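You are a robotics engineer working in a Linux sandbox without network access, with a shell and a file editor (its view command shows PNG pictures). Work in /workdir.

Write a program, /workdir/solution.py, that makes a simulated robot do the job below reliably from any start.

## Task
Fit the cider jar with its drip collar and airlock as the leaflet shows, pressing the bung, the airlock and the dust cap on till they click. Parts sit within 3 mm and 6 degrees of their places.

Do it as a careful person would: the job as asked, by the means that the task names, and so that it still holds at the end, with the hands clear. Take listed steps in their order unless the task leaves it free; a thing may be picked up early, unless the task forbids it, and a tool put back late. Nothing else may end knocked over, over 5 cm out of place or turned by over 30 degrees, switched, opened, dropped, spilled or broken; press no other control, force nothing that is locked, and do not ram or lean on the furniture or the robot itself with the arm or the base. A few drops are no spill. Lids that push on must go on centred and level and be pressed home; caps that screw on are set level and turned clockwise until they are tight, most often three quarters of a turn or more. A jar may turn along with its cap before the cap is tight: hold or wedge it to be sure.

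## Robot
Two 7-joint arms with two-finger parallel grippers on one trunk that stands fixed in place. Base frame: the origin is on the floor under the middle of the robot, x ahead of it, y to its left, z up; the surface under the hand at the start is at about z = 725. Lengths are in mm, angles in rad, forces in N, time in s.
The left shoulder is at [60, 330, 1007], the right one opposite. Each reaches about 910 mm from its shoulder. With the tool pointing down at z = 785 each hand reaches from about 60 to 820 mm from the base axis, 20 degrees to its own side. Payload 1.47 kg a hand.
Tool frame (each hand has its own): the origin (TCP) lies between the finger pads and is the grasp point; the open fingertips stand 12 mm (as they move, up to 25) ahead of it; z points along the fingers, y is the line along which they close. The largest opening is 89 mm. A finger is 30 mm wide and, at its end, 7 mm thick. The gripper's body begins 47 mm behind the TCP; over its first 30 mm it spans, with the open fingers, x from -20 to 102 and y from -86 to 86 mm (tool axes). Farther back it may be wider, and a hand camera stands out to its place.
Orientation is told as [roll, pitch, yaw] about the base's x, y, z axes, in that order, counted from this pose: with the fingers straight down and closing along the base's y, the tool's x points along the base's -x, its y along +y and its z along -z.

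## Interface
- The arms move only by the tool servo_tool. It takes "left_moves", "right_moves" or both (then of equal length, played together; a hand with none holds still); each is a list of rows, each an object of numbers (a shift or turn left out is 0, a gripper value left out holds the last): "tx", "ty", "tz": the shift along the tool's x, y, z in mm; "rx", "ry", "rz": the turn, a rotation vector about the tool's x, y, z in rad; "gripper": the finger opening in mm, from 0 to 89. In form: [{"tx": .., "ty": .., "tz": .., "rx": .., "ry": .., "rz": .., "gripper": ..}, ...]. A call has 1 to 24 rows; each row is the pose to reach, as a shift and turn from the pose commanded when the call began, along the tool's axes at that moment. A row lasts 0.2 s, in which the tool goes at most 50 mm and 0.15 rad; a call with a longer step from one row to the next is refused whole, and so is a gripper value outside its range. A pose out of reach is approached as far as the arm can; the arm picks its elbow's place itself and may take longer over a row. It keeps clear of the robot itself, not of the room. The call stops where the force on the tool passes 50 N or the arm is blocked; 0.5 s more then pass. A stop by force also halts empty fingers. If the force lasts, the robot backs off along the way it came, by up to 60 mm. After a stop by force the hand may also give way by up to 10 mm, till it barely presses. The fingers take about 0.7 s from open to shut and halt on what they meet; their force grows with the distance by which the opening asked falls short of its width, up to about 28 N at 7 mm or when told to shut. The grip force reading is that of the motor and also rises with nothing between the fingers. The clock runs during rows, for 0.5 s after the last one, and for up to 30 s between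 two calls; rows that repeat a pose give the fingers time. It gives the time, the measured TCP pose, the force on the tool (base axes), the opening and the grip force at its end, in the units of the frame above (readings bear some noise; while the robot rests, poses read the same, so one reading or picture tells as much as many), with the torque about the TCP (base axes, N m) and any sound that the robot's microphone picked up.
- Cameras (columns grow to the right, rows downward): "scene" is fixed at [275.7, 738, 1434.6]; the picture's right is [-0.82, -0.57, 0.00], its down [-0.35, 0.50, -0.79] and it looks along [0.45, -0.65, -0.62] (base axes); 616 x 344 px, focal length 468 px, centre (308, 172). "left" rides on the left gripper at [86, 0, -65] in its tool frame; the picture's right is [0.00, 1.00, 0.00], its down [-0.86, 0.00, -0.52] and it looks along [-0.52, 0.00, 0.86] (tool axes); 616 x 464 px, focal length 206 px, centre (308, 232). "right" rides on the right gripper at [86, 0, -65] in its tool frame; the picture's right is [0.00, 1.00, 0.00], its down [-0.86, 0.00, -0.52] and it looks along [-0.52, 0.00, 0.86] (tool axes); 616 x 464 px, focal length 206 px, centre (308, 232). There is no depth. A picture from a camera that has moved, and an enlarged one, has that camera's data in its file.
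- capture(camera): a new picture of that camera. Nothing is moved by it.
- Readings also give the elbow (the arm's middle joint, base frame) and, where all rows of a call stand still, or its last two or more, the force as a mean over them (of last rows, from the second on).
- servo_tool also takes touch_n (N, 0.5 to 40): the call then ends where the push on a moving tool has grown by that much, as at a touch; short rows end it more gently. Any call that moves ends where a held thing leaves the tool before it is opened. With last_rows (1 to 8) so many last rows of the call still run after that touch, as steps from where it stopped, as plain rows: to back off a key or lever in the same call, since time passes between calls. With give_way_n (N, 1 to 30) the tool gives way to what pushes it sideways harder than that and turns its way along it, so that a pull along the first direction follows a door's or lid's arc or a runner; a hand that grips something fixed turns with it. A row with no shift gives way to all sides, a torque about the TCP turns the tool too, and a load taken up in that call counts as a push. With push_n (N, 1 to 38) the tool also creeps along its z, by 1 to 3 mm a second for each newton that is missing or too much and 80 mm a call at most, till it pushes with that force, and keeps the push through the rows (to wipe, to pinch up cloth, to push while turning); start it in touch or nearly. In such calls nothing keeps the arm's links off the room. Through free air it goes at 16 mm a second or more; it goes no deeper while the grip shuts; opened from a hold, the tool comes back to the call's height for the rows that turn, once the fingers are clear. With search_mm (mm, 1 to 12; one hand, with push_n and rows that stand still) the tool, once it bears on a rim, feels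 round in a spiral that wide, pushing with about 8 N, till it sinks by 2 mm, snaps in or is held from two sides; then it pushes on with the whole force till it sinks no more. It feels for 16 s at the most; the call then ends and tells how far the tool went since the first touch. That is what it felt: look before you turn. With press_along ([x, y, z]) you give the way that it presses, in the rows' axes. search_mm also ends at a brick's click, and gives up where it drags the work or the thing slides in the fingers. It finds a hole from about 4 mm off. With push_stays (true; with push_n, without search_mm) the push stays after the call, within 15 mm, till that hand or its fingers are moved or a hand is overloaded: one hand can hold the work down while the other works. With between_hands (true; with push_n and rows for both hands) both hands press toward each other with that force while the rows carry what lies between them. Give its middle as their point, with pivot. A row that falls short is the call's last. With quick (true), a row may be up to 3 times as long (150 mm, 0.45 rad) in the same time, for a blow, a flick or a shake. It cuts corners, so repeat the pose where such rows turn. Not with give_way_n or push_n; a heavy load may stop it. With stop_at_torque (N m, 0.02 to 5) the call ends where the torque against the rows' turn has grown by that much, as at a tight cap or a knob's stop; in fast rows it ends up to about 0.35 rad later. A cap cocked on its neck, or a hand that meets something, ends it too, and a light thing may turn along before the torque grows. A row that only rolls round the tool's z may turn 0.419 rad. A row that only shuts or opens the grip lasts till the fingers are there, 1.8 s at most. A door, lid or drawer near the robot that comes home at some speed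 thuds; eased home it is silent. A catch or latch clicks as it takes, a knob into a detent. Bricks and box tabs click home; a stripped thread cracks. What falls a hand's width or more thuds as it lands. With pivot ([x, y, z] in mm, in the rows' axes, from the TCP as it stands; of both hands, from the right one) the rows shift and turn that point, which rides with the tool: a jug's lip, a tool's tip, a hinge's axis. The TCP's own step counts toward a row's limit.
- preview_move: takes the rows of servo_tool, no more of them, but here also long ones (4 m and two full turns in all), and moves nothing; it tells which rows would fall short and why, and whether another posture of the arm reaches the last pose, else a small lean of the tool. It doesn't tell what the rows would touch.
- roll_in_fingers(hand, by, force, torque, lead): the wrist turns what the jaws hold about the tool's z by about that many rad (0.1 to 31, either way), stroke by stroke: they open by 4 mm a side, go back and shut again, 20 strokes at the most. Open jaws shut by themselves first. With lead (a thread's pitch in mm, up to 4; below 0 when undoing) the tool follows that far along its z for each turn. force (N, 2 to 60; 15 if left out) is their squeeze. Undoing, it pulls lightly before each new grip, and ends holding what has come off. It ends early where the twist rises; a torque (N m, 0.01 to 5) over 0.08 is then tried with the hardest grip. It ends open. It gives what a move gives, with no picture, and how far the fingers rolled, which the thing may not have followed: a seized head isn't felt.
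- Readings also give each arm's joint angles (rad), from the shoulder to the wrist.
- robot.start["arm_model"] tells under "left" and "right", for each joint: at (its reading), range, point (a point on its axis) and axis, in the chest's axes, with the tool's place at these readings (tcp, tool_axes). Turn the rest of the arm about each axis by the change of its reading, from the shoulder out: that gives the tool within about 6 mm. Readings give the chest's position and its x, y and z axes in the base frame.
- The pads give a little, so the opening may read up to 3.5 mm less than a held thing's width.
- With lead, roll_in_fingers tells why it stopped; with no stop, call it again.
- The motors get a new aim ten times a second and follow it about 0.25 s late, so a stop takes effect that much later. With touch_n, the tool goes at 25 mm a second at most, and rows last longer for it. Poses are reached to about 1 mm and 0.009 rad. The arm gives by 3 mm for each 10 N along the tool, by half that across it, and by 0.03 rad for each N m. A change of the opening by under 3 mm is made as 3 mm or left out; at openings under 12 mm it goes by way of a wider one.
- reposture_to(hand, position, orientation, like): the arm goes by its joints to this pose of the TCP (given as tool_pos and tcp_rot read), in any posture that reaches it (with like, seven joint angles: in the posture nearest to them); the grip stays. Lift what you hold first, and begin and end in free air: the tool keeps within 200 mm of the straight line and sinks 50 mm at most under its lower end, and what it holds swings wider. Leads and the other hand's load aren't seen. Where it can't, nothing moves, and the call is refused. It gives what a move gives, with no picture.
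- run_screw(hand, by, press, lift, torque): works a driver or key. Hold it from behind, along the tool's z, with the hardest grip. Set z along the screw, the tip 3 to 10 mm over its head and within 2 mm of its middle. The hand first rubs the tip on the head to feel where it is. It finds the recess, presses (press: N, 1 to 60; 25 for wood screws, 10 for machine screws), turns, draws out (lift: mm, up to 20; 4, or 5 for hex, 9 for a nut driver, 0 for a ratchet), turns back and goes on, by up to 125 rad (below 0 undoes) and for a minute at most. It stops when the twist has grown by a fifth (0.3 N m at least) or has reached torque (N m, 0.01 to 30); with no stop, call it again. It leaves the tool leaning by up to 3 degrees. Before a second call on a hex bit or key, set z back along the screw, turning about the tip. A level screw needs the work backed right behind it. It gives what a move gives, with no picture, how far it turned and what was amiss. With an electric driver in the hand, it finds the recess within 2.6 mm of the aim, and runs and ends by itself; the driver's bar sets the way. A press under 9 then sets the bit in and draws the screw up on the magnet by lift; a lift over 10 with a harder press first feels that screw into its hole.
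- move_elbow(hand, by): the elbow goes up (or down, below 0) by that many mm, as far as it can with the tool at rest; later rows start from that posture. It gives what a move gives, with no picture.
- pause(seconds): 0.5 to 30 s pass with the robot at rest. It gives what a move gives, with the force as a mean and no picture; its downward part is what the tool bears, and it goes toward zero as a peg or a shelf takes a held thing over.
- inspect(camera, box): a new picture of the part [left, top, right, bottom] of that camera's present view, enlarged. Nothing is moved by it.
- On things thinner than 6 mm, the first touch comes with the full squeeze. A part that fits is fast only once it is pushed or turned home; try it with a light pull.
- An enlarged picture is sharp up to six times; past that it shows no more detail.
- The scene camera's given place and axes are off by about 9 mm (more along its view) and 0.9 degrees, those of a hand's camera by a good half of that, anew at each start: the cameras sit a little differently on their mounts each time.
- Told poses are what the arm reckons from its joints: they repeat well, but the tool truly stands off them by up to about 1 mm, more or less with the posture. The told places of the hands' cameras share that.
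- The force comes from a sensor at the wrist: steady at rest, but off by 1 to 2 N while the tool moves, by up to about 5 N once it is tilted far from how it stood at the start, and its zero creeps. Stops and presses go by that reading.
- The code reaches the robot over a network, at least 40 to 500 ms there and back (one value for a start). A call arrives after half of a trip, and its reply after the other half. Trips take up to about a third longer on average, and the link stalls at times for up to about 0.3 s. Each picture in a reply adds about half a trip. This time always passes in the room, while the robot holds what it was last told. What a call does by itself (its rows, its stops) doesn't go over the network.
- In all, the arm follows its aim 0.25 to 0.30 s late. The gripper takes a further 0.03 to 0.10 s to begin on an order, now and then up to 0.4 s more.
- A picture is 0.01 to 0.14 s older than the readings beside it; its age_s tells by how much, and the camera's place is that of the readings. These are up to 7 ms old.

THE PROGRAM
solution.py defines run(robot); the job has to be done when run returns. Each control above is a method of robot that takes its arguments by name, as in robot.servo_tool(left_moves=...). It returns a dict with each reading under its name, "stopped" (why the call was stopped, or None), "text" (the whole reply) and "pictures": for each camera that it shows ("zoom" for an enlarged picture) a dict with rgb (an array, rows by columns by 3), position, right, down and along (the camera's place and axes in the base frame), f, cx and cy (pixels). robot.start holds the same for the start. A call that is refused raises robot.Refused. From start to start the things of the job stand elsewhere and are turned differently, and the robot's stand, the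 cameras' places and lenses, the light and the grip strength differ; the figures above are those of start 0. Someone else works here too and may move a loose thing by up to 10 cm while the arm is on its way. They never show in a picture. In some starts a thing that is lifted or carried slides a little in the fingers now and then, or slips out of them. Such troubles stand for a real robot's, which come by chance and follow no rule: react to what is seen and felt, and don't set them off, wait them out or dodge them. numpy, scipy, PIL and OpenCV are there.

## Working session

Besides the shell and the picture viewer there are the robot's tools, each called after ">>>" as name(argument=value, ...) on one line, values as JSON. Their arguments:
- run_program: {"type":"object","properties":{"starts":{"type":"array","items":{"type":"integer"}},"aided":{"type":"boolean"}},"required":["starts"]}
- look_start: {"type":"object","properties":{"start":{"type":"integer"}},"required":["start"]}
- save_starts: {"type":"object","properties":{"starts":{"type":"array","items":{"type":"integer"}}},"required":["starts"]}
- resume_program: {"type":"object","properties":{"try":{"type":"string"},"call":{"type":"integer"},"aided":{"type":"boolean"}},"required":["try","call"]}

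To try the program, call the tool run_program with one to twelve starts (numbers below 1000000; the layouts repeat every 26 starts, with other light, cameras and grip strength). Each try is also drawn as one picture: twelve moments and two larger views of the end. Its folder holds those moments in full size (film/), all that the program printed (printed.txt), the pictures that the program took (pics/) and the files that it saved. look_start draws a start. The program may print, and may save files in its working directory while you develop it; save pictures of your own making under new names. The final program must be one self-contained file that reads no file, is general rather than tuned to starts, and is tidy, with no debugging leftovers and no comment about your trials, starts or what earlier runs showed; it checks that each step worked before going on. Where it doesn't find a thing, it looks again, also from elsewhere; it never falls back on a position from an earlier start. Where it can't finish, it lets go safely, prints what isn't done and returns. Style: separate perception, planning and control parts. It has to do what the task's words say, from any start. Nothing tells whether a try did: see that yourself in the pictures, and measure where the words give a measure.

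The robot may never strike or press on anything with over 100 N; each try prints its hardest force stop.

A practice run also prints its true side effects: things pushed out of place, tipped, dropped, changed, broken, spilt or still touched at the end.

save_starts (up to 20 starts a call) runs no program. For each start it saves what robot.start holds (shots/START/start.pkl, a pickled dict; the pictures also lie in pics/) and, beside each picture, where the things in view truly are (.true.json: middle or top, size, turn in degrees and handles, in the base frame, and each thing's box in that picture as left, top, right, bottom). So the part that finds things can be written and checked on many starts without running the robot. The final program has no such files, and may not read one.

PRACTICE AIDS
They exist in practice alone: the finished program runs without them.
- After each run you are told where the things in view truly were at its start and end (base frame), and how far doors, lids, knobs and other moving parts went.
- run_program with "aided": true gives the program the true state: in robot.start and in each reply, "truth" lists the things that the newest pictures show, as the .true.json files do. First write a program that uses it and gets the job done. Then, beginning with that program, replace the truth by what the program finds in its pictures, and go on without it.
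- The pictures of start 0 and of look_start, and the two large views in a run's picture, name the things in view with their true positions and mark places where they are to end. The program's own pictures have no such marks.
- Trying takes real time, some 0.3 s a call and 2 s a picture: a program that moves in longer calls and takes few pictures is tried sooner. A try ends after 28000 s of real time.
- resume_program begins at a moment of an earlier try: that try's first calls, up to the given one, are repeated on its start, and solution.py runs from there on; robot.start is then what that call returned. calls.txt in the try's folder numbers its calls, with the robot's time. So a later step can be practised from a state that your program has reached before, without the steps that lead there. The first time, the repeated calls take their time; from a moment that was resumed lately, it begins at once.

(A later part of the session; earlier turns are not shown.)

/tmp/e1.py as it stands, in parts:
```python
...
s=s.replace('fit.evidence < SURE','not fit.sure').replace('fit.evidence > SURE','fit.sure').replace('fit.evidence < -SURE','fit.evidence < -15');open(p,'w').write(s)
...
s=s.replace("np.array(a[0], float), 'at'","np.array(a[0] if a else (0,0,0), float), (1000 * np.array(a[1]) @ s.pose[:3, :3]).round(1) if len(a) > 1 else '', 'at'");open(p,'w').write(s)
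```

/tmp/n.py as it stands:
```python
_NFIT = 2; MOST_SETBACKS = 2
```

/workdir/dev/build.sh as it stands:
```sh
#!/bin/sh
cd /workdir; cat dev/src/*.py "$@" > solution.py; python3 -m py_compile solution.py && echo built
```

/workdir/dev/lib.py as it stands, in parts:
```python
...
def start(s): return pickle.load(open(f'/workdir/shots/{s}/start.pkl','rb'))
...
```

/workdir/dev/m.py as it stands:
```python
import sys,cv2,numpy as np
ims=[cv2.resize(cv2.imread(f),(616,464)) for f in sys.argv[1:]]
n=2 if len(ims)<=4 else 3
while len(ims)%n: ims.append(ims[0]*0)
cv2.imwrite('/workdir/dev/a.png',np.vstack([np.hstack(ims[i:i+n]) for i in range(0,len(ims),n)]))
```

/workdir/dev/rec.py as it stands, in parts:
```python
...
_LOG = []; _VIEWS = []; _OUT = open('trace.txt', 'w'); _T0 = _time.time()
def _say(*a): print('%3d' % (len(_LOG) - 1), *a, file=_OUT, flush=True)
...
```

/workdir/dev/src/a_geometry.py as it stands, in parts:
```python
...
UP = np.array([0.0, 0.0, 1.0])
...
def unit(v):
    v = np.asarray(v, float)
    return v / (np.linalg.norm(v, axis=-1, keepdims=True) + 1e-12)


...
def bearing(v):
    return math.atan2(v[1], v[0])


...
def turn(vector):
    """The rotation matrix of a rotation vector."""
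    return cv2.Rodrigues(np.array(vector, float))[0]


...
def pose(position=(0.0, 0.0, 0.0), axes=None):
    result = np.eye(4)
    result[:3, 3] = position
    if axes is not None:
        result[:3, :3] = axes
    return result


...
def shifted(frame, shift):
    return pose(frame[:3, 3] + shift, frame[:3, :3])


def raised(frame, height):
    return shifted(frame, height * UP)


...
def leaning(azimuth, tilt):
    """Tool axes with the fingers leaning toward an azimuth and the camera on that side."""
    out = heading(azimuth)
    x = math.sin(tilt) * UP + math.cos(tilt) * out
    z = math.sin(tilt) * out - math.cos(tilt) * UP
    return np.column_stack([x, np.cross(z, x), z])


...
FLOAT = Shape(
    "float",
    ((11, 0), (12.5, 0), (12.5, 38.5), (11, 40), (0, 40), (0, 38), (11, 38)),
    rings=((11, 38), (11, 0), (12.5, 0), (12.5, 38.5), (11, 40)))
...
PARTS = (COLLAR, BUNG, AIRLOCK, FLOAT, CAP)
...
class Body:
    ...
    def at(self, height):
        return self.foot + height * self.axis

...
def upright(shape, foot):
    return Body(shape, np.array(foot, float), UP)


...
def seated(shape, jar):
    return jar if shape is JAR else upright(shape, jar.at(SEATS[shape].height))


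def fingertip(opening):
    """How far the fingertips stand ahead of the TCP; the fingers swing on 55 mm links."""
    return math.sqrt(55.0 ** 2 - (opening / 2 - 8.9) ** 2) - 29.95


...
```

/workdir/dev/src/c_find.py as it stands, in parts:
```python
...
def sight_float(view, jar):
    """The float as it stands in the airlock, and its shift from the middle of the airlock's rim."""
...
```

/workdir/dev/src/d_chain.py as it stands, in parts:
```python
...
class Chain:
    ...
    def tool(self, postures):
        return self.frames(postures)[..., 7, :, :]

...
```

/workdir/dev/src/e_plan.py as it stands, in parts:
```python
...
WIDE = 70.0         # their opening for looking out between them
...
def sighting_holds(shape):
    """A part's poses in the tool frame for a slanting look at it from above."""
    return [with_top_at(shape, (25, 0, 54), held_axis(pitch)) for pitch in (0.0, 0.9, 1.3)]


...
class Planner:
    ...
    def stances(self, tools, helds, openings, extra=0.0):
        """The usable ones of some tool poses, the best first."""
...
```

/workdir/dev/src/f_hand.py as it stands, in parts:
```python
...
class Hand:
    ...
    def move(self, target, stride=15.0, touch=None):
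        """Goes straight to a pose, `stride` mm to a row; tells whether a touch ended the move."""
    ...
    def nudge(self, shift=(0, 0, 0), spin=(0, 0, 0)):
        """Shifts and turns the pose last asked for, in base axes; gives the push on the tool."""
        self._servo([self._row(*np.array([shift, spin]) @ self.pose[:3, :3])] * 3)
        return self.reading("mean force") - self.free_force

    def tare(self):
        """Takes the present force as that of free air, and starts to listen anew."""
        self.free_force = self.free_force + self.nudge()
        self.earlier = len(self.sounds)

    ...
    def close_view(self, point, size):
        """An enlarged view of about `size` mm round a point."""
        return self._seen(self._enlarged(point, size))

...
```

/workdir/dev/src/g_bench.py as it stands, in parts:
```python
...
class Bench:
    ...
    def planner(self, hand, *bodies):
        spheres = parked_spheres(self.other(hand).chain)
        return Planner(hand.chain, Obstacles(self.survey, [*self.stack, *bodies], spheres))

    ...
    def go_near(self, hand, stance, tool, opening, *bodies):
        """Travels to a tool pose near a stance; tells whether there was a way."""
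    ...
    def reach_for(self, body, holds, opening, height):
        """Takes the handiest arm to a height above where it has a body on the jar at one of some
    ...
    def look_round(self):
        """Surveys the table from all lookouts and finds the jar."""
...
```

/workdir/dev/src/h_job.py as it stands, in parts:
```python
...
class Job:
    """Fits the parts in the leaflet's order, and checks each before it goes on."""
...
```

```bash
cd /workdir; cat > dev/s_drag.py <<'EOF'


# scenario: drag the float with a fingertip corner
def _tr():
    for _, _, r in _LOG[::-1]:
        T = {t['name']: t for t in r.get('truth', [])}
        if 'float' in T: return T['float']['centre'], T['float'].get('tilt'), T.get('airlock', {}).get('centre')
def _drag_tool(point, way, side, finger, lean, opening):
    # the finger's normal along `way`
    az = bearing(way) + side * math.pi / 2
    axes = leaning(az, math.pi / 4)
    axes = turn(-lean * np.cross(UP, way)) @ axes
    y = finger * (opening / 2 + 3.5) + 3.0 * np.sign(axes[:, 1] @ way) * (lean > 0)
    return pose(point - axes @ (-15.0, y, fingertip(opening) - 0.45), axes)
def _run(robot):
    for side in ('left', 'right'): robot.start['pictures'][side] = robot.capture(camera=side)['pictures'][side]
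    job = Job(robot); b = job.bench; n = 4
    b.fitted += PARTS[:n]; b.look_round()
    home = seated(FLOAT, b.jar)
    hand, _ = b.reach_for(upright(FLOAT, home.at(30)), sighting_holds(FLOAT), WIDE, 0)
    body, off = sight_float(hand.close_view(home.top, 110), b.jar); _say('offset', off, _tr())
    for depth_force, lean, behind, dist in _TRIALS:
        way = unit(off); opening = 50.0
        tools = [_drag_tool(body.top + behind * way, turn(d * UP) @ way, s, f, lean, opening) for s in (1, -1) for f in (1, -1) for d in (-0.3, 0, 0.3)]
        opts = [(s.cost, s, h) for h in b.hands for s in b.planner(h).stances([raised(t, 20) for t in tools], [None] * len(tools), (opening,))]
        for _, st, hand in sorted(opts, key=lambda o: o[0]):
            if b.go_near(hand, st, raised(st.tool, 15), opening): break
        _say('stance', st.cost, hand.side, st.tool[:3, :3].T.ravel())
        body2, off2 = sight_float(hand.close_view(body.top, 90), b.jar); _say('offset here', off2, body2.top - body.top)
        contact = shifted(raised(st.tool, -20), body2.top - body.top)
        hand.move(raised(contact, 16), 5.0, touch=3); hand.move(raised(contact, 3), 2.0, touch=2); hand.tare()
        hand.close_view(body.top, 70)
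        for k in range(16):
            F = hand.nudge(-0.5 * UP)
            if F[2] > depth_force: break
        _say('contact at', hand.pose[2, 3] - contact[2, 3], _tr())
        for k in range(int(dist)):
            F = hand.nudge(-1.0 * way); _say('drag', 'Fw %.2f Fz %.2f' % (F @ way, F[2]), 'moved %.1f' % ((hand.pose[:3, 3] - contact[:3, 3]) @ way), _tr())
        hand.close_view(body.top, 70)
        hand.move(raised(hand.pose, 4), 0.5); hand.move(raised(hand.pose, 31), 5.0)
        body, off = sight_float(hand.close_view(body.top, 90), b.jar); _say('offset after', off, _tr())
        if np.linalg.norm(off) < 1.5: break
EOF
echo '_TRIALS = [(0.8, 0.0, 2.0, 4), (0.8, 0.3, 7.0, 5), (3.0, 0.3, 7.0, 6)]' > /tmp/n.py; dev/build.sh dev/rec.py dev/s_drag.py /tmp/n.py
```

```text
built
```

>>> resume_program(try="042_start1041", call=232, aided=true)

```text
start 1041: the program ran to its end; ended at 470 s after 111 calls; force stops 0; side effects: none; picture: runs/050_start1041/film.png
truly, at the start (base frame, mm): cider jar middle [644.0, 212.0, 807.0], turned 99.0 degrees; drip collar middle [713.0, 380.0, 733.0], turned 141.0 degrees; float middle [543.0, 84.0, 745.0], turned 51.0 degrees; bung middle [620.0, 380.0, 742.0], turned 159.0 degrees; airlock middle [845.0, 178.0, 743.0], turned 3.0 degrees; dust cap middle [645.0, -163.0, 732.0], turned 24.0 degrees
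truly, at the end (base frame, mm): cider jar middle [644.0, 212.0, 807.0], turned 99.0 degrees; drip collar middle [645.0, 211.0, 871.0], turned 129.0 degrees; float middle [644.0, 211.0, 932.0], turned 54.0 degrees; bung middle [644.0, 212.0, 892.0], turned 143.0 degrees; airlock middle [644.0, 212.0, 922.0], turned -77.0 degrees; dust cap middle [645.0, -163.0, 732.0], turned 24.0 degrees; airlock holder middle [740.0, -40.0, 739.0], turned -90.0 degrees
```

```bash
cd /workdir; sed -n '/offset/,$p' runs/050_start1041/trace.txt | grep -v fit_upright | cut -c1-170; python3 dev/m.py $(ls runs/050_start1041/pics/*zoom.png | tail -6)
```

```text
 47 offset [-1.2  -3.19  0.  ] ([643.0, 208.0, 932.0], 0, [644.0, 212.0, 922.0])
 48       grip left 50.0 -> 49.6 0.0
 50 stance 0.0668961035627822 left [ 0.71 -0.04  0.71 -0.06 -1.    0.    0.71 -0.04 -0.71]
 51 offset here [-1.09 -3.21  0.  ] [ 0.49 -0.04  1.29]
 54       nudge [0. 0. 0.]  at [640.06 234.64 981.9 ] F [0.73 0.6  1.29]
 56       nudge [-0.  -0.  -0.5]  at [640.54 235.03 981.83] F [0.01 0.   0.03]
 57       nudge [-0.  -0.  -0.5]  at [640.64 235.03 980.73] F [ 0.06  0.12 -0.02]
 58       nudge [-0.  -0.  -0.5]  at [640.64 235.03 980.83] F [0.05 0.16 0.02]
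 59       nudge [-0.  -0.  -0.5]  at [640.54 235.03 979.73] F [-0.04  0.16 -0.08]
 60       nudge [-0.  -0.  -0.5]  at [640.54 235.03 979.83] F [-0.05  0.14 -0.1 ]
 61       nudge [-0.  -0.  -0.5]  at [640.44 234.93 979.33] F [-0.02  0.08  1.21]
 61 contact at 0.3575455255892166 ([643.0, 208.0, 932.0], 0, [644.0, 212.0, 922.0])
 62       nudge [ 0.35  0.94 -0.  ]  at [640.54 235.44 979.45] F [-0.54 -0.7   2.59]
 62 drag Fw 0.85 Fz 2.59 moved -0.3 ([643.0, 209.0, 932.0], 1, [644.0, 212.0, 922.0])
 63       nudge [ 0.35  0.94 -0.  ]  at [640.64 235.94 979.45] F [-0.12 -0.98  3.01]
 63 drag Fw 0.96 Fz 3.01 moved -0.8 ([643.0, 209.0, 932.0], 1, [644.0, 212.0, 922.0])
 64       nudge [ 0.35  0.94 -0.  ]  at [640.64 236.94 979.65] F [-0.29 -1.    3.19]
 64 drag Fw 1.04 Fz 3.19 moved -1.8 ([643.0, 210.0, 933.0], 3, [644.0, 212.0, 922.0])
 65       nudge [ 0.35  0.94 -0.  ]  at [641.14 237.94 980.25] F [-0.32 -0.95  3.31]
 65 drag Fw 1.00 Fz 3.31 moved -2.9 ([644.0, 210.0, 933.0], 4, [644.0, 212.0, 922.0])
 69 offset after [-0.98 -3.14  0.  ] ([643.0, 209.0, 932.0], 0, [644.0, 212.0, 922.0])
 70       grip left 50.0 -> 49.6 0.1
 71 stance 0.02742678611356951 left [ 0.71  0.21  0.68 -0.   -0.96  0.3   0.71 -0.21 -0.68]
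 72 offset here [0. 0. 0.] [1.02 3.57 0.03]
 75       nudge [0. 0. 0.]  at [638.45 189.01 988.12] F [ 0.11 -0.18 -0.14]
 77       nudge [-0.  -0.  -0.5]  at [638.58 188.94 988.42] F [ 0.03 -0.02  0.  ]
 78       nudge [-0.  -0.  -0.5]  at [638.88 188.84 987.52] F [-0.04  0.09  0.04]
 79       nudge [-0.  -0.  -0.5]  at [638.78 188.84 987.52] F [0.09 0.09 0.26]
 80       nudge [-0.  -0.  -0.5]  at [638.88 188.94 987.22] F [-0.07  0.09  0.9 ]
 80 contact at 2.1839816179560785 ([643.0, 209.0, 932.0], 0, [644.0, 212.0, 922.0])
 81       nudge [ 0.3   0.95 -0.  ]  at [639.18 189.94 987.32] F [-0.19 -0.46  1.9 ]
 81 drag Fw 0.50 Fz 1.90 moved -1.3 ([643.0, 209.0, 932.0], 1, [644.0, 212.0, 922.0])
 82       nudge [ 0.3   0.95 -0.  ]  at [639.18 189.94 987.32] F [-0.24 -0.42  1.72]
 82 drag Fw 0.47 Fz 1.72 moved -1.3 ([643.0, 209.0, 932.0], 1, [644.0, 212.0, 922.0])
 83       nudge [ 0.3   0.95 -0.  ]  at [639.68 191.44 986.83] F [-0.41 -0.56  2.32]
 83 drag Fw 0.66 Fz 2.32 moved -2.9 ([644.0, 209.0, 932.0], 1, [644.0, 212.0, 922.0])
 84       nudge [ 0.3   0.95 -0.  ]  at [639.78 192.24 987.02] F [-0.29 -0.47  1.85]
 84 drag Fw 0.53 Fz 1.85 moved -3.7 ([644.0, 210.0, 933.0], 2, [644.0, 212.0, 922.0])
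 85       nudge [ 0.3   0.95 -0.  ]  at [640.28 193.14 987.32] F [-0.07 -0.42  1.88]
 85 drag Fw 0.42 Fz 1.88 moved -4.7 ([644.0, 211.0, 933.0], 4, [644.0, 212.0, 922.0])
 89 offset after [-0.58 -2.62  0.  ] ([644.0, 209.0, 932.0], 0, [644.0, 212.0, 922.0])
 90       grip left 50.0 -> 49.6 0.0
 91 stance 0.04228441653665832 left [ 0.69  0.27  0.68  0.08 -0.95  0.3   0.72 -0.15 -0.68]
 92 offset here [0. 0. 0.] [0.86 2.85 0.44]
 95       nudge [0. 0. 0.]  at [640.64 187.97 987.6 ] F [-0.06  0.1   0.26]
 97       nudge [-0.  -0.  -0.5]  at [640.69 188.56 987.42] F [0.   0.05 0.03]
 98       nudge [-0.  -0.  -0.5]  at [640.69 188.55 986.93] F [-0.08 -0.05  1.12]
 99       nudge [-0.  -0.  -0.5]  at [640.49 188.55 986.73] F [-0.03 -0.14  2.  ]
100       nudge [-0.  -0.  -0.5]  at [640.49 188.65 986.73] F [ 0.06 -0.15  2.41]
101       nudge [-0.  -0.  -0.5]  at [640.59 188.96 986.33] F [-0.2  -0.26  3.29]
101 contact at 1.1164196822841177 ([644.0, 209.0, 932.0], 0, [644.0, 212.0, 922.0])
102       nudge [ 0.22  0.98 -0.  ]  at [640.49 189.06 986.43] F [-0.21 -0.39  2.88]
102 drag Fw 0.43 Fz 2.88 moved -0.9 ([644.0, 209.0, 932.0], 0, [644.0, 212.0, 922.0])
103       nudge [ 0.22  0.98 -0.  ]  at [640.79 189.86 986.33] F [-0.58 -0.48  2.74]
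103 drag Fw 0.59 Fz 2.74 moved -1.8 ([644.0, 210.0, 932.0], 0, [644.0, 212.0, 922.0])
104       nudge [ 0.22  0.98 -0.  ]  at [640.79 191.36 985.92] F [-0.67 -0.36  2.7 ]
104 drag Fw 0.50 Fz 2.70 moved -3.2 ([644.0, 210.0, 932.0], 0, [644.0, 212.0, 922.0])
105       nudge [ 0.22  0.98 -0.  ]  at [640.99 192.26 985.52] F [-0.45 -0.37  2.57]
105 drag Fw 0.46 Fz 2.57 moved -4.2 ([644.0, 210.0, 932.0], 0, [644.0, 212.0, 922.0])
106       nudge [ 0.22  0.98 -0.  ]  at [641.19 193.06 985.63] F [-0.36 -0.53  2.46]
106 drag Fw 0.60 Fz 2.46 moved -5.0 ([644.0, 211.0, 932.0], 0, [644.0, 212.0, 922.0])
107       nudge [ 0.22  0.98 -0.  ]  at [641.39 194.16 985.73] F [-0.18 -0.36  2.33]
107 drag Fw 0.39 Fz 2.33 moved -6.1 ([644.0, 211.0, 932.0], 2, [644.0, 212.0, 922.0])
111 offset after [ 0. -0.  0.] ([644.0, 211.0, 932.0], 0, [644.0, 212.0, 922.0])
```

View /workdir/dev/a.png

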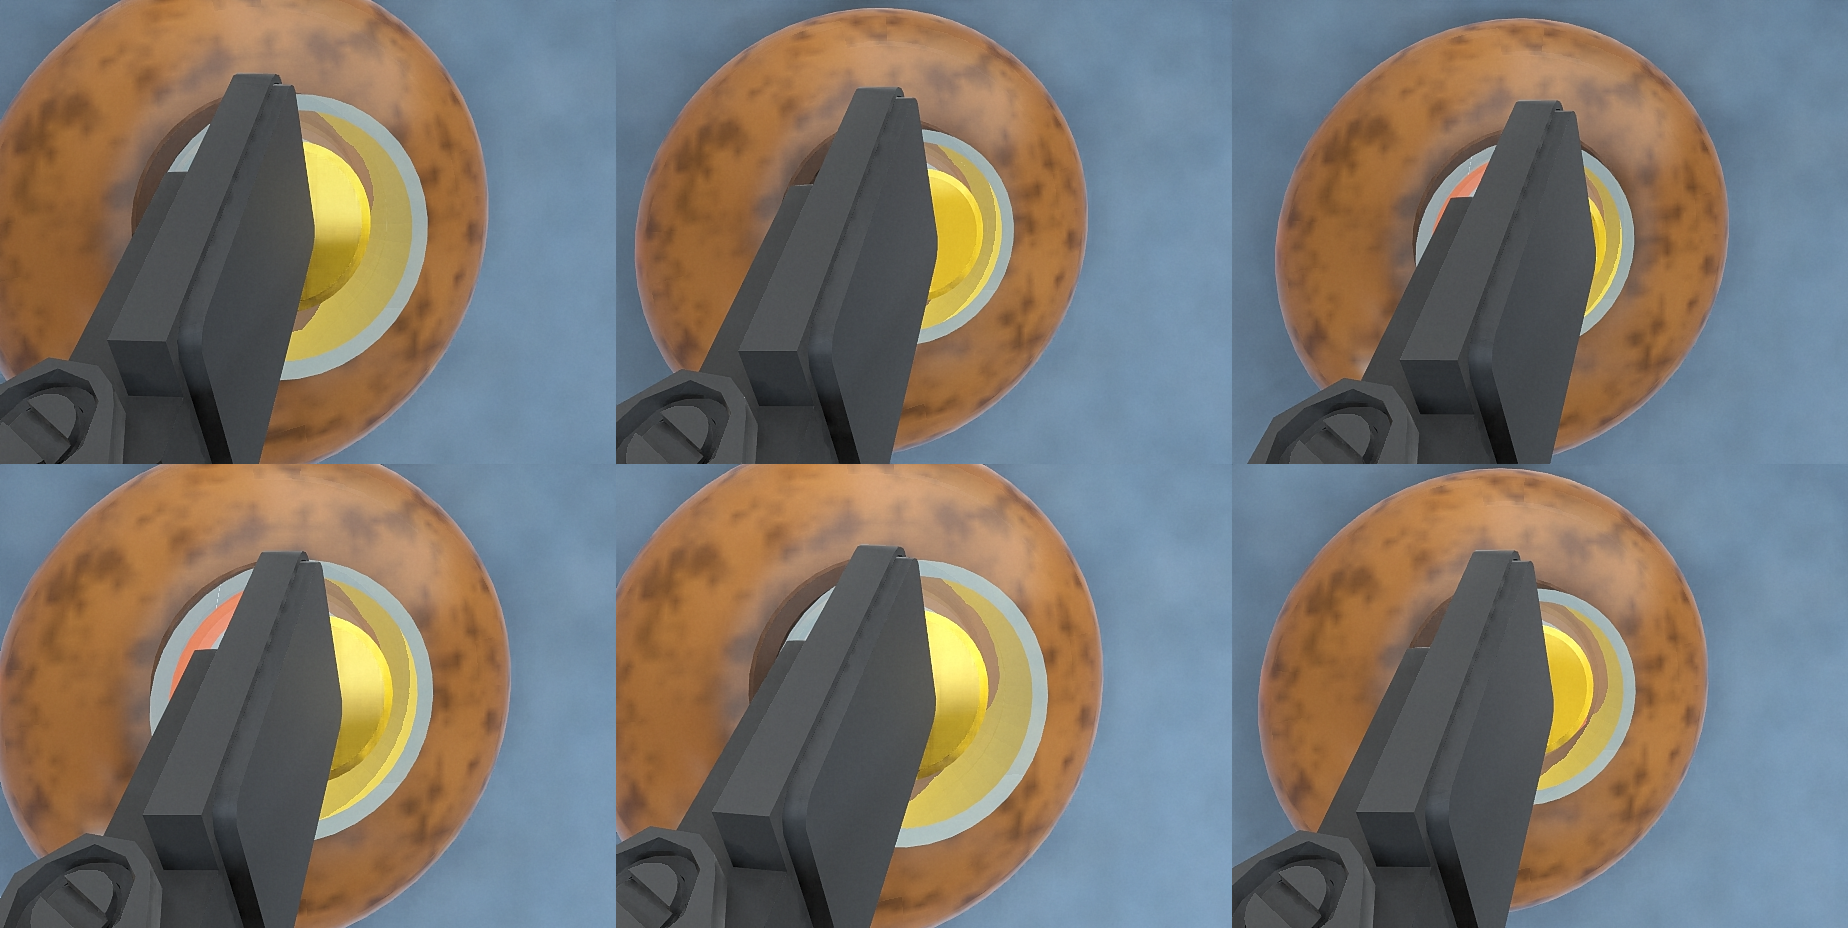

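```bash
cd /workdir; cat dev/build.sh; wc -l dev/src/*; cat dev/s_drag.py
```

```text
#!/bin/sh
cd /workdir; cat dev/src/*.py "$@" > solution.py; python3 -m py_compile solution.py && echo built
  294 dev/src/a_geometry.py
  325 dev/src/b_fit.py
  343 dev/src/c_find.py
  111 dev/src/d_chain.py
  394 dev/src/e_plan.py
  194 dev/src/f_hand.py
  151 dev/src/g_bench.py
  324 dev/src/h_job.py
 2136 total


# scenario: drag the float with a fingertip corner
def _tr():
    for _, _, r in _LOG[::-1]:
        T = {t['name']: t for t in r.get('truth', [])}
        if 'float' in T: return T['float']['centre'], T['float'].get('tilt'), T.get('airlock', {}).get('centre')
def _drag_tool(point, way, side, finger, lean, opening):
    # the finger's normal along `way`
    az = bearing(way) + side * math.pi / 2
    axes = leaning(az, math.pi / 4)
    axes = turn(-lean * np.cross(UP, way)) @ axes
    y = finger * (opening / 2 + 3.5) + 3.0 * np.sign(axes[:, 1] @ way) * (lean > 0)
    return pose(point - axes @ (-15.0, y, fingertip(opening) - 0.45), axes)
def _run(robot):
    for side in ('left', 'right'): robot.start['pictures'][side] = robot.capture(camera=side)['pictures'][side]
    job = Job(robot); b = job.bench; n = 4
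    b.fitted += PARTS[:n]; b.look_round()
    home = seated(FLOAT, b.jar)
    hand, _ = b.reach_for(upright(FLOAT, home.at(30)), sighting_holds(FLOAT), WIDE, 0)
    body, off = sight_float(hand.close_view(home.top, 110), b.jar); _say('offset', off, _tr())
    for depth_force, lean, behind, dist in _TRIALS:
        way = unit(off); opening = 50.0
        tools = [_drag_tool(body.top + behind * way, turn(d * UP) @ way, s, f, lean, opening) for s in (1, -1) for f in (1, -1) for d in (-0.3, 0, 0.3)]
        opts = [(s.cost, s, h) for h in b.hands for s in b.planner(h).stances([raised(t, 20) for t in tools], [None] * len(tools), (opening,))]
        for _, st, hand in sorted(opts, key=lambda o: o[0]):
            if b.go_near(hand, st, raised(st.tool, 15), opening): break
        _say('stance', st.cost, hand.side, st.tool[:3, :3].T.ravel())
        body2, off2 = sight_float(hand.close_view(body.top, 90), b.jar); _say('offset here', off2, body2.top - body.top)
        contact = shifted(raised(st.tool, -20), body2.top - body.top)
        hand.move(raised(contact, 16), 5.0, touch=3); hand.move(raised(contact, 3), 2.0, touch=2); hand.tare()
        hand.close_view(body.top, 70)
        for k in range(16):
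            F = hand.nudge(-0.5 * UP)
            if F[2] > depth_force: break
        _say('contact at', hand.pose[2, 3] - contact[2, 3], _tr())
        for k in range(int(dist)):
            F = hand.nudge(-1.0 * way); _say('drag', 'Fw %.2f Fz %.2f' % (F @ way, F[2]), 'moved %.1f' % ((hand.pose[:3, 3] - contact[:3, 3]) @ way), _tr())
        hand.close_view(body.top, 70)
        hand.move(raised(hand.pose, 4), 0.5); hand.move(raised(hand.pose, 31), 5.0)
        body, off = sight_float(hand.close_view(body.top, 90), b.jar); _say('offset after', off, _tr())
        if np.linalg.norm(off) < 1.5: break
```

```bash
cd /workdir; cat dev/src/h_job.py
```

```text
# ======================================================================================
# The job
# ======================================================================================

PRESS_LIMIT = 36.0
MOST_SETBACKS = 8       # for one part
SUNK = 2.7              # a part this far under its seat stands on a loose bung


def view_size(shape):
    return max(2 * shape.radius, shape.height) + 40


class Job:
    """Fits the parts in the leaflet's order, and checks each before it goes on."""

    def __init__(self, robot):
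        self.bench = Bench(robot)
        self.surveyed = False
        self.brought = set()        # parts that a hand has had over the jar

    def run(self):
        try:
            for shape in PARTS:
                if not self.fit(shape):
                    break
                self.bench.fitted.append(shape)
            self.finish()
        except Setback as setback:
            print(f"Stopped: {setback}")
        missing = [shape.name for shape in PARTS if shape not in self.bench.fitted]
        print(f"Not fitted: {', '.join(missing)}." if missing else "All parts are fitted.")

    def fit(self, shape):
        """Takes the next step that a part needs till it is home; after a setback, looks afresh."""
        bench, body, setbacks = self.bench, None, 0
        clicks = sum(SEATS[part].force > 0 for part in (*bench.fitted, shape))
        for _ in range(30):
            try:
                if not self.surveyed:
                    bench.look_round()
                    self.surveyed = True
                if bench.carrier:
                    body = self.deliver(bench.carrier)
                elif body is None:
                    body = self.locate(shape)
                elif not self.in_seat(body):
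                    body = self.fetch(body)
                elif SEATS[shape].force and bench.clicks < clicks:
                    body = self.secure(body)
                else:
                    return True
            except Setback as setback:
                print(f"{shape.name}: {setback}")
                body, self.surveyed, setbacks = None, False, setbacks + 1
                self.back_off()
                if setbacks == MOST_SETBACKS:
                    break
        return False

    def locate(self, shape):
        searches = [self.bench.find_on_table, self.bench.find_on_jar]
        for search in searches[::-1] if shape in self.brought else searches:
            body = search(shape)
            if body:
                return body
        raise Setback("it was not found")

    def in_seat(self, body):
        """Whether a part is home, or far enough in for pressing."""
        seat = SEATS[body.shape]
        aside, above = seated(body.shape, self.bench.jar).polar(body.centre)
        above -= body.shape.height / 2
        highest, steepest = (seat.depth - 4, 0.2) if seat.force else (3.5, 0.11)
        return aside < 5 and body.tilt < steepest and -7 < above < highest

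    def back_off(self):
        for hand in self.bench.hands:
            if hand.pose[2, 3] < TALLEST:
                with contextlib.suppress(Setback):
                    hand.withdraw(40)

    def finish(self):
        if self.bench.carrier:
            self.set_down(self.bench.carrier)
        self.bench.park()

    def fetch(self, body):
        """Picks a part up so that it can be fitted, else so that it can be set down better; gives
        it back if it turns out to lie the other way round."""
        bench = self.bench
        planners = [(hand, bench.planner(hand)) for hand in bench.hands]
        for kind in (None, *staging_kinds(body.shape)):
            options = [(cost, grasp, hand) for hand, planner in planners for cost, grasp in
                       (staging_options(planner, body, kind) if kind
                        else fitting_options(planner, body, bench.jar))]
            for _, grasp, hand in sorted(options, key=lambda option: option[0])[:8]:
                hover = shifted(grasp.tool, HOVER * way_out(grasp.tool))
                if bench.go_near(hand, grasp, hover, 2 * body.shape.radius + PLAY, body):
                    return self.pick(hand, grasp)
        return self.shove(body)

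    def shove(self, body):
        """Pushes a part that no arm can take along the table into the open."""
        bench = self.bench
        options = [(*option, hand) for hand in bench.hands if body.centre[2] < TABLE + 50
                   for option in shoving_options(bench.planner(hand), body)]
        for _, stance, shift, hand in sorted(options, key=lambda option: option[0])[:8]:
            if bench.go_near(hand, stance, raised(stance.tool, HOVER), 0.0, body):
                if not hand.move(stance.tool, 5.0, touch=4):
                    hand.move(shifted(stance.tool, shift), 5.0, touch=4)
                    hand.move(shifted(hand.pose, -8 * unit(shift)))
                hand.withdraw()
                self.surveyed = False
                return None
        raise Setback("no arm can take it where it lies")

    def pick(self, hand, grasp):
        body, stack = grasp.body, self.bench.stack
        for reach in (9.0, 3.0):
            view = hand.close_view(body.centre, view_size(body.shape))
            body, fit = refit_resting(view, body, stack, reach)
            if not fit.sure:
                raise Setback("it is not where it was")
            if reach > 3 and seems_flipped(view, body, fit, stack):
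                return body.flipped
            tool = aligned(grasp.tool[:3, :3], grasp.held, body)
            if hand.move(tool, 5.0, touch=5):
                if gap(hand.pose, tool)[0] > 4:
                    raise Setback("the fingers met something on the way to it")
                hand.withdraw(2)
        hand.grasp(body.moved(inverse(hand.pose)))
        hand.withdraw()
        self.check_hold(hand)
        return None

    def check_hold(self, hand, view=None):
        """Measures how the part sits between the fingers."""
        held = hand.held
        view = view or hand.close_view(apply(hand.pose, held.centre), view_size(held.shape))
        held, fit = fit_in_hand(view, hand.held)
        if fit.support < 0.7:
            held, fit = best_of([(held, fit), fit_in_hand(view, hand.held, 16.0, 0.6)])
        if not fit.sure:
            raise Setback("it can't be made out between the fingers")
        hand.held = held

    def deliver(self, hand):
        """Takes the held part to its seat, else back to the table; gives it as seen on the jar."""
        bench, shape = self.bench, hand.held.shape
        for _ in range(4):
            stance = self.approach_jar(hand)
            if stance is None:
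                break
            self.brought.add(shape)
            self.check_hold(hand)
            if self.insert(hand, stance):
                hand.release()
                hand.withdraw(55)
                return bench.find_on_jar(shape, hand)
        return self.set_down(hand)

    def approach_jar(self, hand):
        """Brings the held part over the jar so that its host is in sight; gives the last stance."""
        bench, held = self.bench, hand.held
        host = seated(SEATS[held.shape].host, bench.jar)
        others = [body for body in bench.stack if body.shape is not host.shape]

        def sight(tool):
            edges = visible_edges(hand.outlook(tool), [host], [held.moved(tool), *others])
            return len(edges.points)

        for stance in bench.planner(hand).placings(held, [release_pose(held, bench.jar)])[:5]:
            back = -heading(bearing(stance.tool[:3, 0] + stance.tool[:3, 2]))
            above = raised(stance.tool, hold_depth(held) + 22)
            tools = [shifted(above, step * back) for step in (0, 25, 50)]
            for tool in sorted(tools, key=sight)[::-1]:
                if bench.go_near(hand, stance, tool, hand.opening):
                    return stance
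        return None

    def sight_host(self, hand, view, host, reach):
        """Fits what the held part goes into; gives it and the fit."""
        shapes = {host.shape, JAR} if host.shape is BUNG else {host.shape}
        shift = pose(host.foot - seated(host.shape, self.bench.jar).foot)
        stack = sorted((body.moved(shift) for body in self.bench.stack),
                       key=lambda body: body.shape is not host.shape)
        sought = [body for body in stack if body.shape in shapes]
        others = [hand.held.moved(view.tool), *(body for body in stack if body.shape not in shapes)]
        (host, *_), fit = fit_upright(view, sought, others, reach)
        return host, fit

    def insert(self, hand, stance):
        """Aims the held part at its host by sight and lowers it in; tells whether it went in."""
        bench, shape, axes = self.bench, hand.held.shape, stance.tool[:3, :3]
        seat = SEATS[shape]
        host = seated(seat.host, bench.jar)
        host, fit = self.sight_host(hand, hand.close_view(host.top, 90), host, 9.0)
        if not fit.sure:
            raise Setback("the jar is not where it was")
        if seat.host is not AIRLOCK:
            bench.jar = standing(JAR, host.foot)
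        for height in (11.0, 6.0):
            if not self.usable(hand, stance):
                return False
            tool = aligned(axes, hand.held, upright(shape, host.top + height * UP))
            if hand.move(tool, 5.0, touch=5):
                raise Setback("the hand met something above the jar")
            low_end = apply(hand.pose, hand.held.at(shape.height / 3))
            view = hand.close_view(low_end, view_size(shape) + 10)
            self.check_hold(hand, view)
            if shape is not CAP:
                nearer, fit = self.sight_host(hand, view, host, 2.0)
                if fit.evidence < -15:
                    raise Setback("the jar is not where it was")
                host = nearer if fit.sure else host
        entry = aligned(axes, hand.held, upright(shape, host.top))
        hand.move(raised(entry, 2.5), 2.0)
        if self.lower(hand, entry):
            return True
        hand.move(at_height(hand.pose, entry[2, 3] + 22), 4.0)
        return False

    def usable(self, hand, stance):
        """Whether a planned stance still serves, now that the part has moved in the fingers."""
        held = hand.held
        tool = aligned(stance.tool[:3, :3], held, release_pose(held, self.bench.jar))
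        openings = 2 * held.shape.radius + np.array([0, PLAY])
        return (gap(stance.tool, tool)[1] < 0.25
                and hand.chain.follow(hand.posture, tool) is not None
                and bool(self.bench.planner(hand).stances([tool], [held], openings)))

    def lower(self, hand, entry):
        """Lowers the held part by feel from where it enters its host, and presses it home."""
        shape = hand.held.shape
        end = raised(entry, -hold_depth(hand.held))
        hand.tare()
        hand.sink(raised(end, -3 * (shape is COLLAR)))
        inside = hand.pose[2, 3] < end[2, 3] + 4.5 or hand.heard("snap")
        if inside and shape in (BUNG, AIRLOCK):
            hand.push(raised(end, -4.5), PRESS_LIMIT, SEATS[shape].force)
        return inside

    def secure(self, body):
        """Makes a part that lies in its seat click; gives it as seen afterwards."""
        bench, shape = self.bench, body.shape
        steps = [self.press, self.fetch if shape is BUNG else self.reseat]
        loose = bench.sounds[-1:] == ["pop"] or self.sinkage(body) > SUNK
        for step in steps[::-1] if loose else steps:
            heard = len(bench.sounds)
            body = step(body)
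            if body is None or len(bench.sounds) > heard:
                break
        return body

    def sinkage(self, body):
        return seated(body.shape, self.bench.jar).centre[2] - body.centre[2]

    def sight_on_jar(self, hand, body, others):
        body, fit = fit_freely(hand.close_view(body.top, 110), body, others, 5.0, 0.1)
        if not fit.sure:
            raise Setback("it is not where it was")
        return body

    def press(self, body):
        """Presses on a part from above with the fingertips."""
        bench, shape = self.bench, body.shape
        opening, holds = pressing_holds(shape)
        hand, stance = bench.reach_for(body, holds, opening, 30)
        body = self.sight_on_jar(hand, body, bench.stack)
        contact = aligned(stance.tool[:3, :3], stance.held, with_top_at(shape, body.top))
        hand.grip(opening)
        for height in (14.0, 6.0):
            hand.move(raised(contact, height), 5.0, touch=5)
        hand.tare()
        floor = raised(contact, self.sinkage(body) - 10)
        hand.move(at_height(hand.pose, floor[2, 3]), 1.5, touch=2)
        shift, spin = hand.push(floor, PRESS_LIMIT, SEATS[shape].force)
        hand.nudge(shift + 3 * UP, spin)
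        hand.move(raised(hand.pose, 45))
        hand.grip(WIDE)
        return bench.find_on_jar(shape, hand)

    def reseat(self, body):
        """Lifts the airlock, and with it a bung that has popped loose, and presses them in anew."""
        bench, shape = self.bench, body.shape
        hand, stance = bench.reach_for(seated(AIRLOCK, bench.jar), [CUP_HOLD], WIDE, HOVER)
        hand.move(stance.tool, 5.0, touch=5)
        body = self.sight_on_jar(hand, body, [])
        airlock = Body(AIRLOCK, body.at(SEATS[AIRLOCK].height - SEATS[shape].height), body.axis)
        sinkage, axes = self.sinkage(airlock), stance.tool[:3, :3]
        hand.move(aligned(axes, CUP_HOLD, airlock), 3.0)
        home = aligned(axes, CUP_HOLD, upright(AIRLOCK, airlock.foot + sinkage * UP))
        try:
            hand.grip(2 * AIRLOCK.radius - 9)
            if not hand.move(raised(home, 8), 2.0, touch=12 if sinkage > SUNK else 6):
                hand.tare()
                hand.push(raised(home, -6), PRESS_LIMIT, SEATS[BUNG].force)
        finally:
            hand.grip(WIDE)
        hand.withdraw()
        return bench.find_on_jar(shape, hand)

    def set_down(self, hand):
        """Sets the held part down on a free place of the table."""
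        bench, held = self.bench, hand.held
        planner = bench.planner(hand)
        places = planner.obstacles.free_places(hand.pose[:3, 3], 3)
        for kind in staging_kinds(held.shape):
            for stance in planner.placings(held, resting_poses(held.shape, places, kind))[:8]:
                if bench.go_near(hand, stance, raised(stance.tool, 45), hand.opening):
                    self.check_hold(hand)
                    tool = aligned(stance.tool[:3, :3], hand.held, stance.body)
                    if not hand.move(raised(tool, 12), 5.0, touch=5):
                        hand.move(raised(tool, -17), 2.0, touch=3)
                    hand.release()
                    hand.withdraw()
                    self.surveyed = False
                    return None
        raise Setback("there is no way to set it down")


def run(robot):
    Job(robot).run()
```

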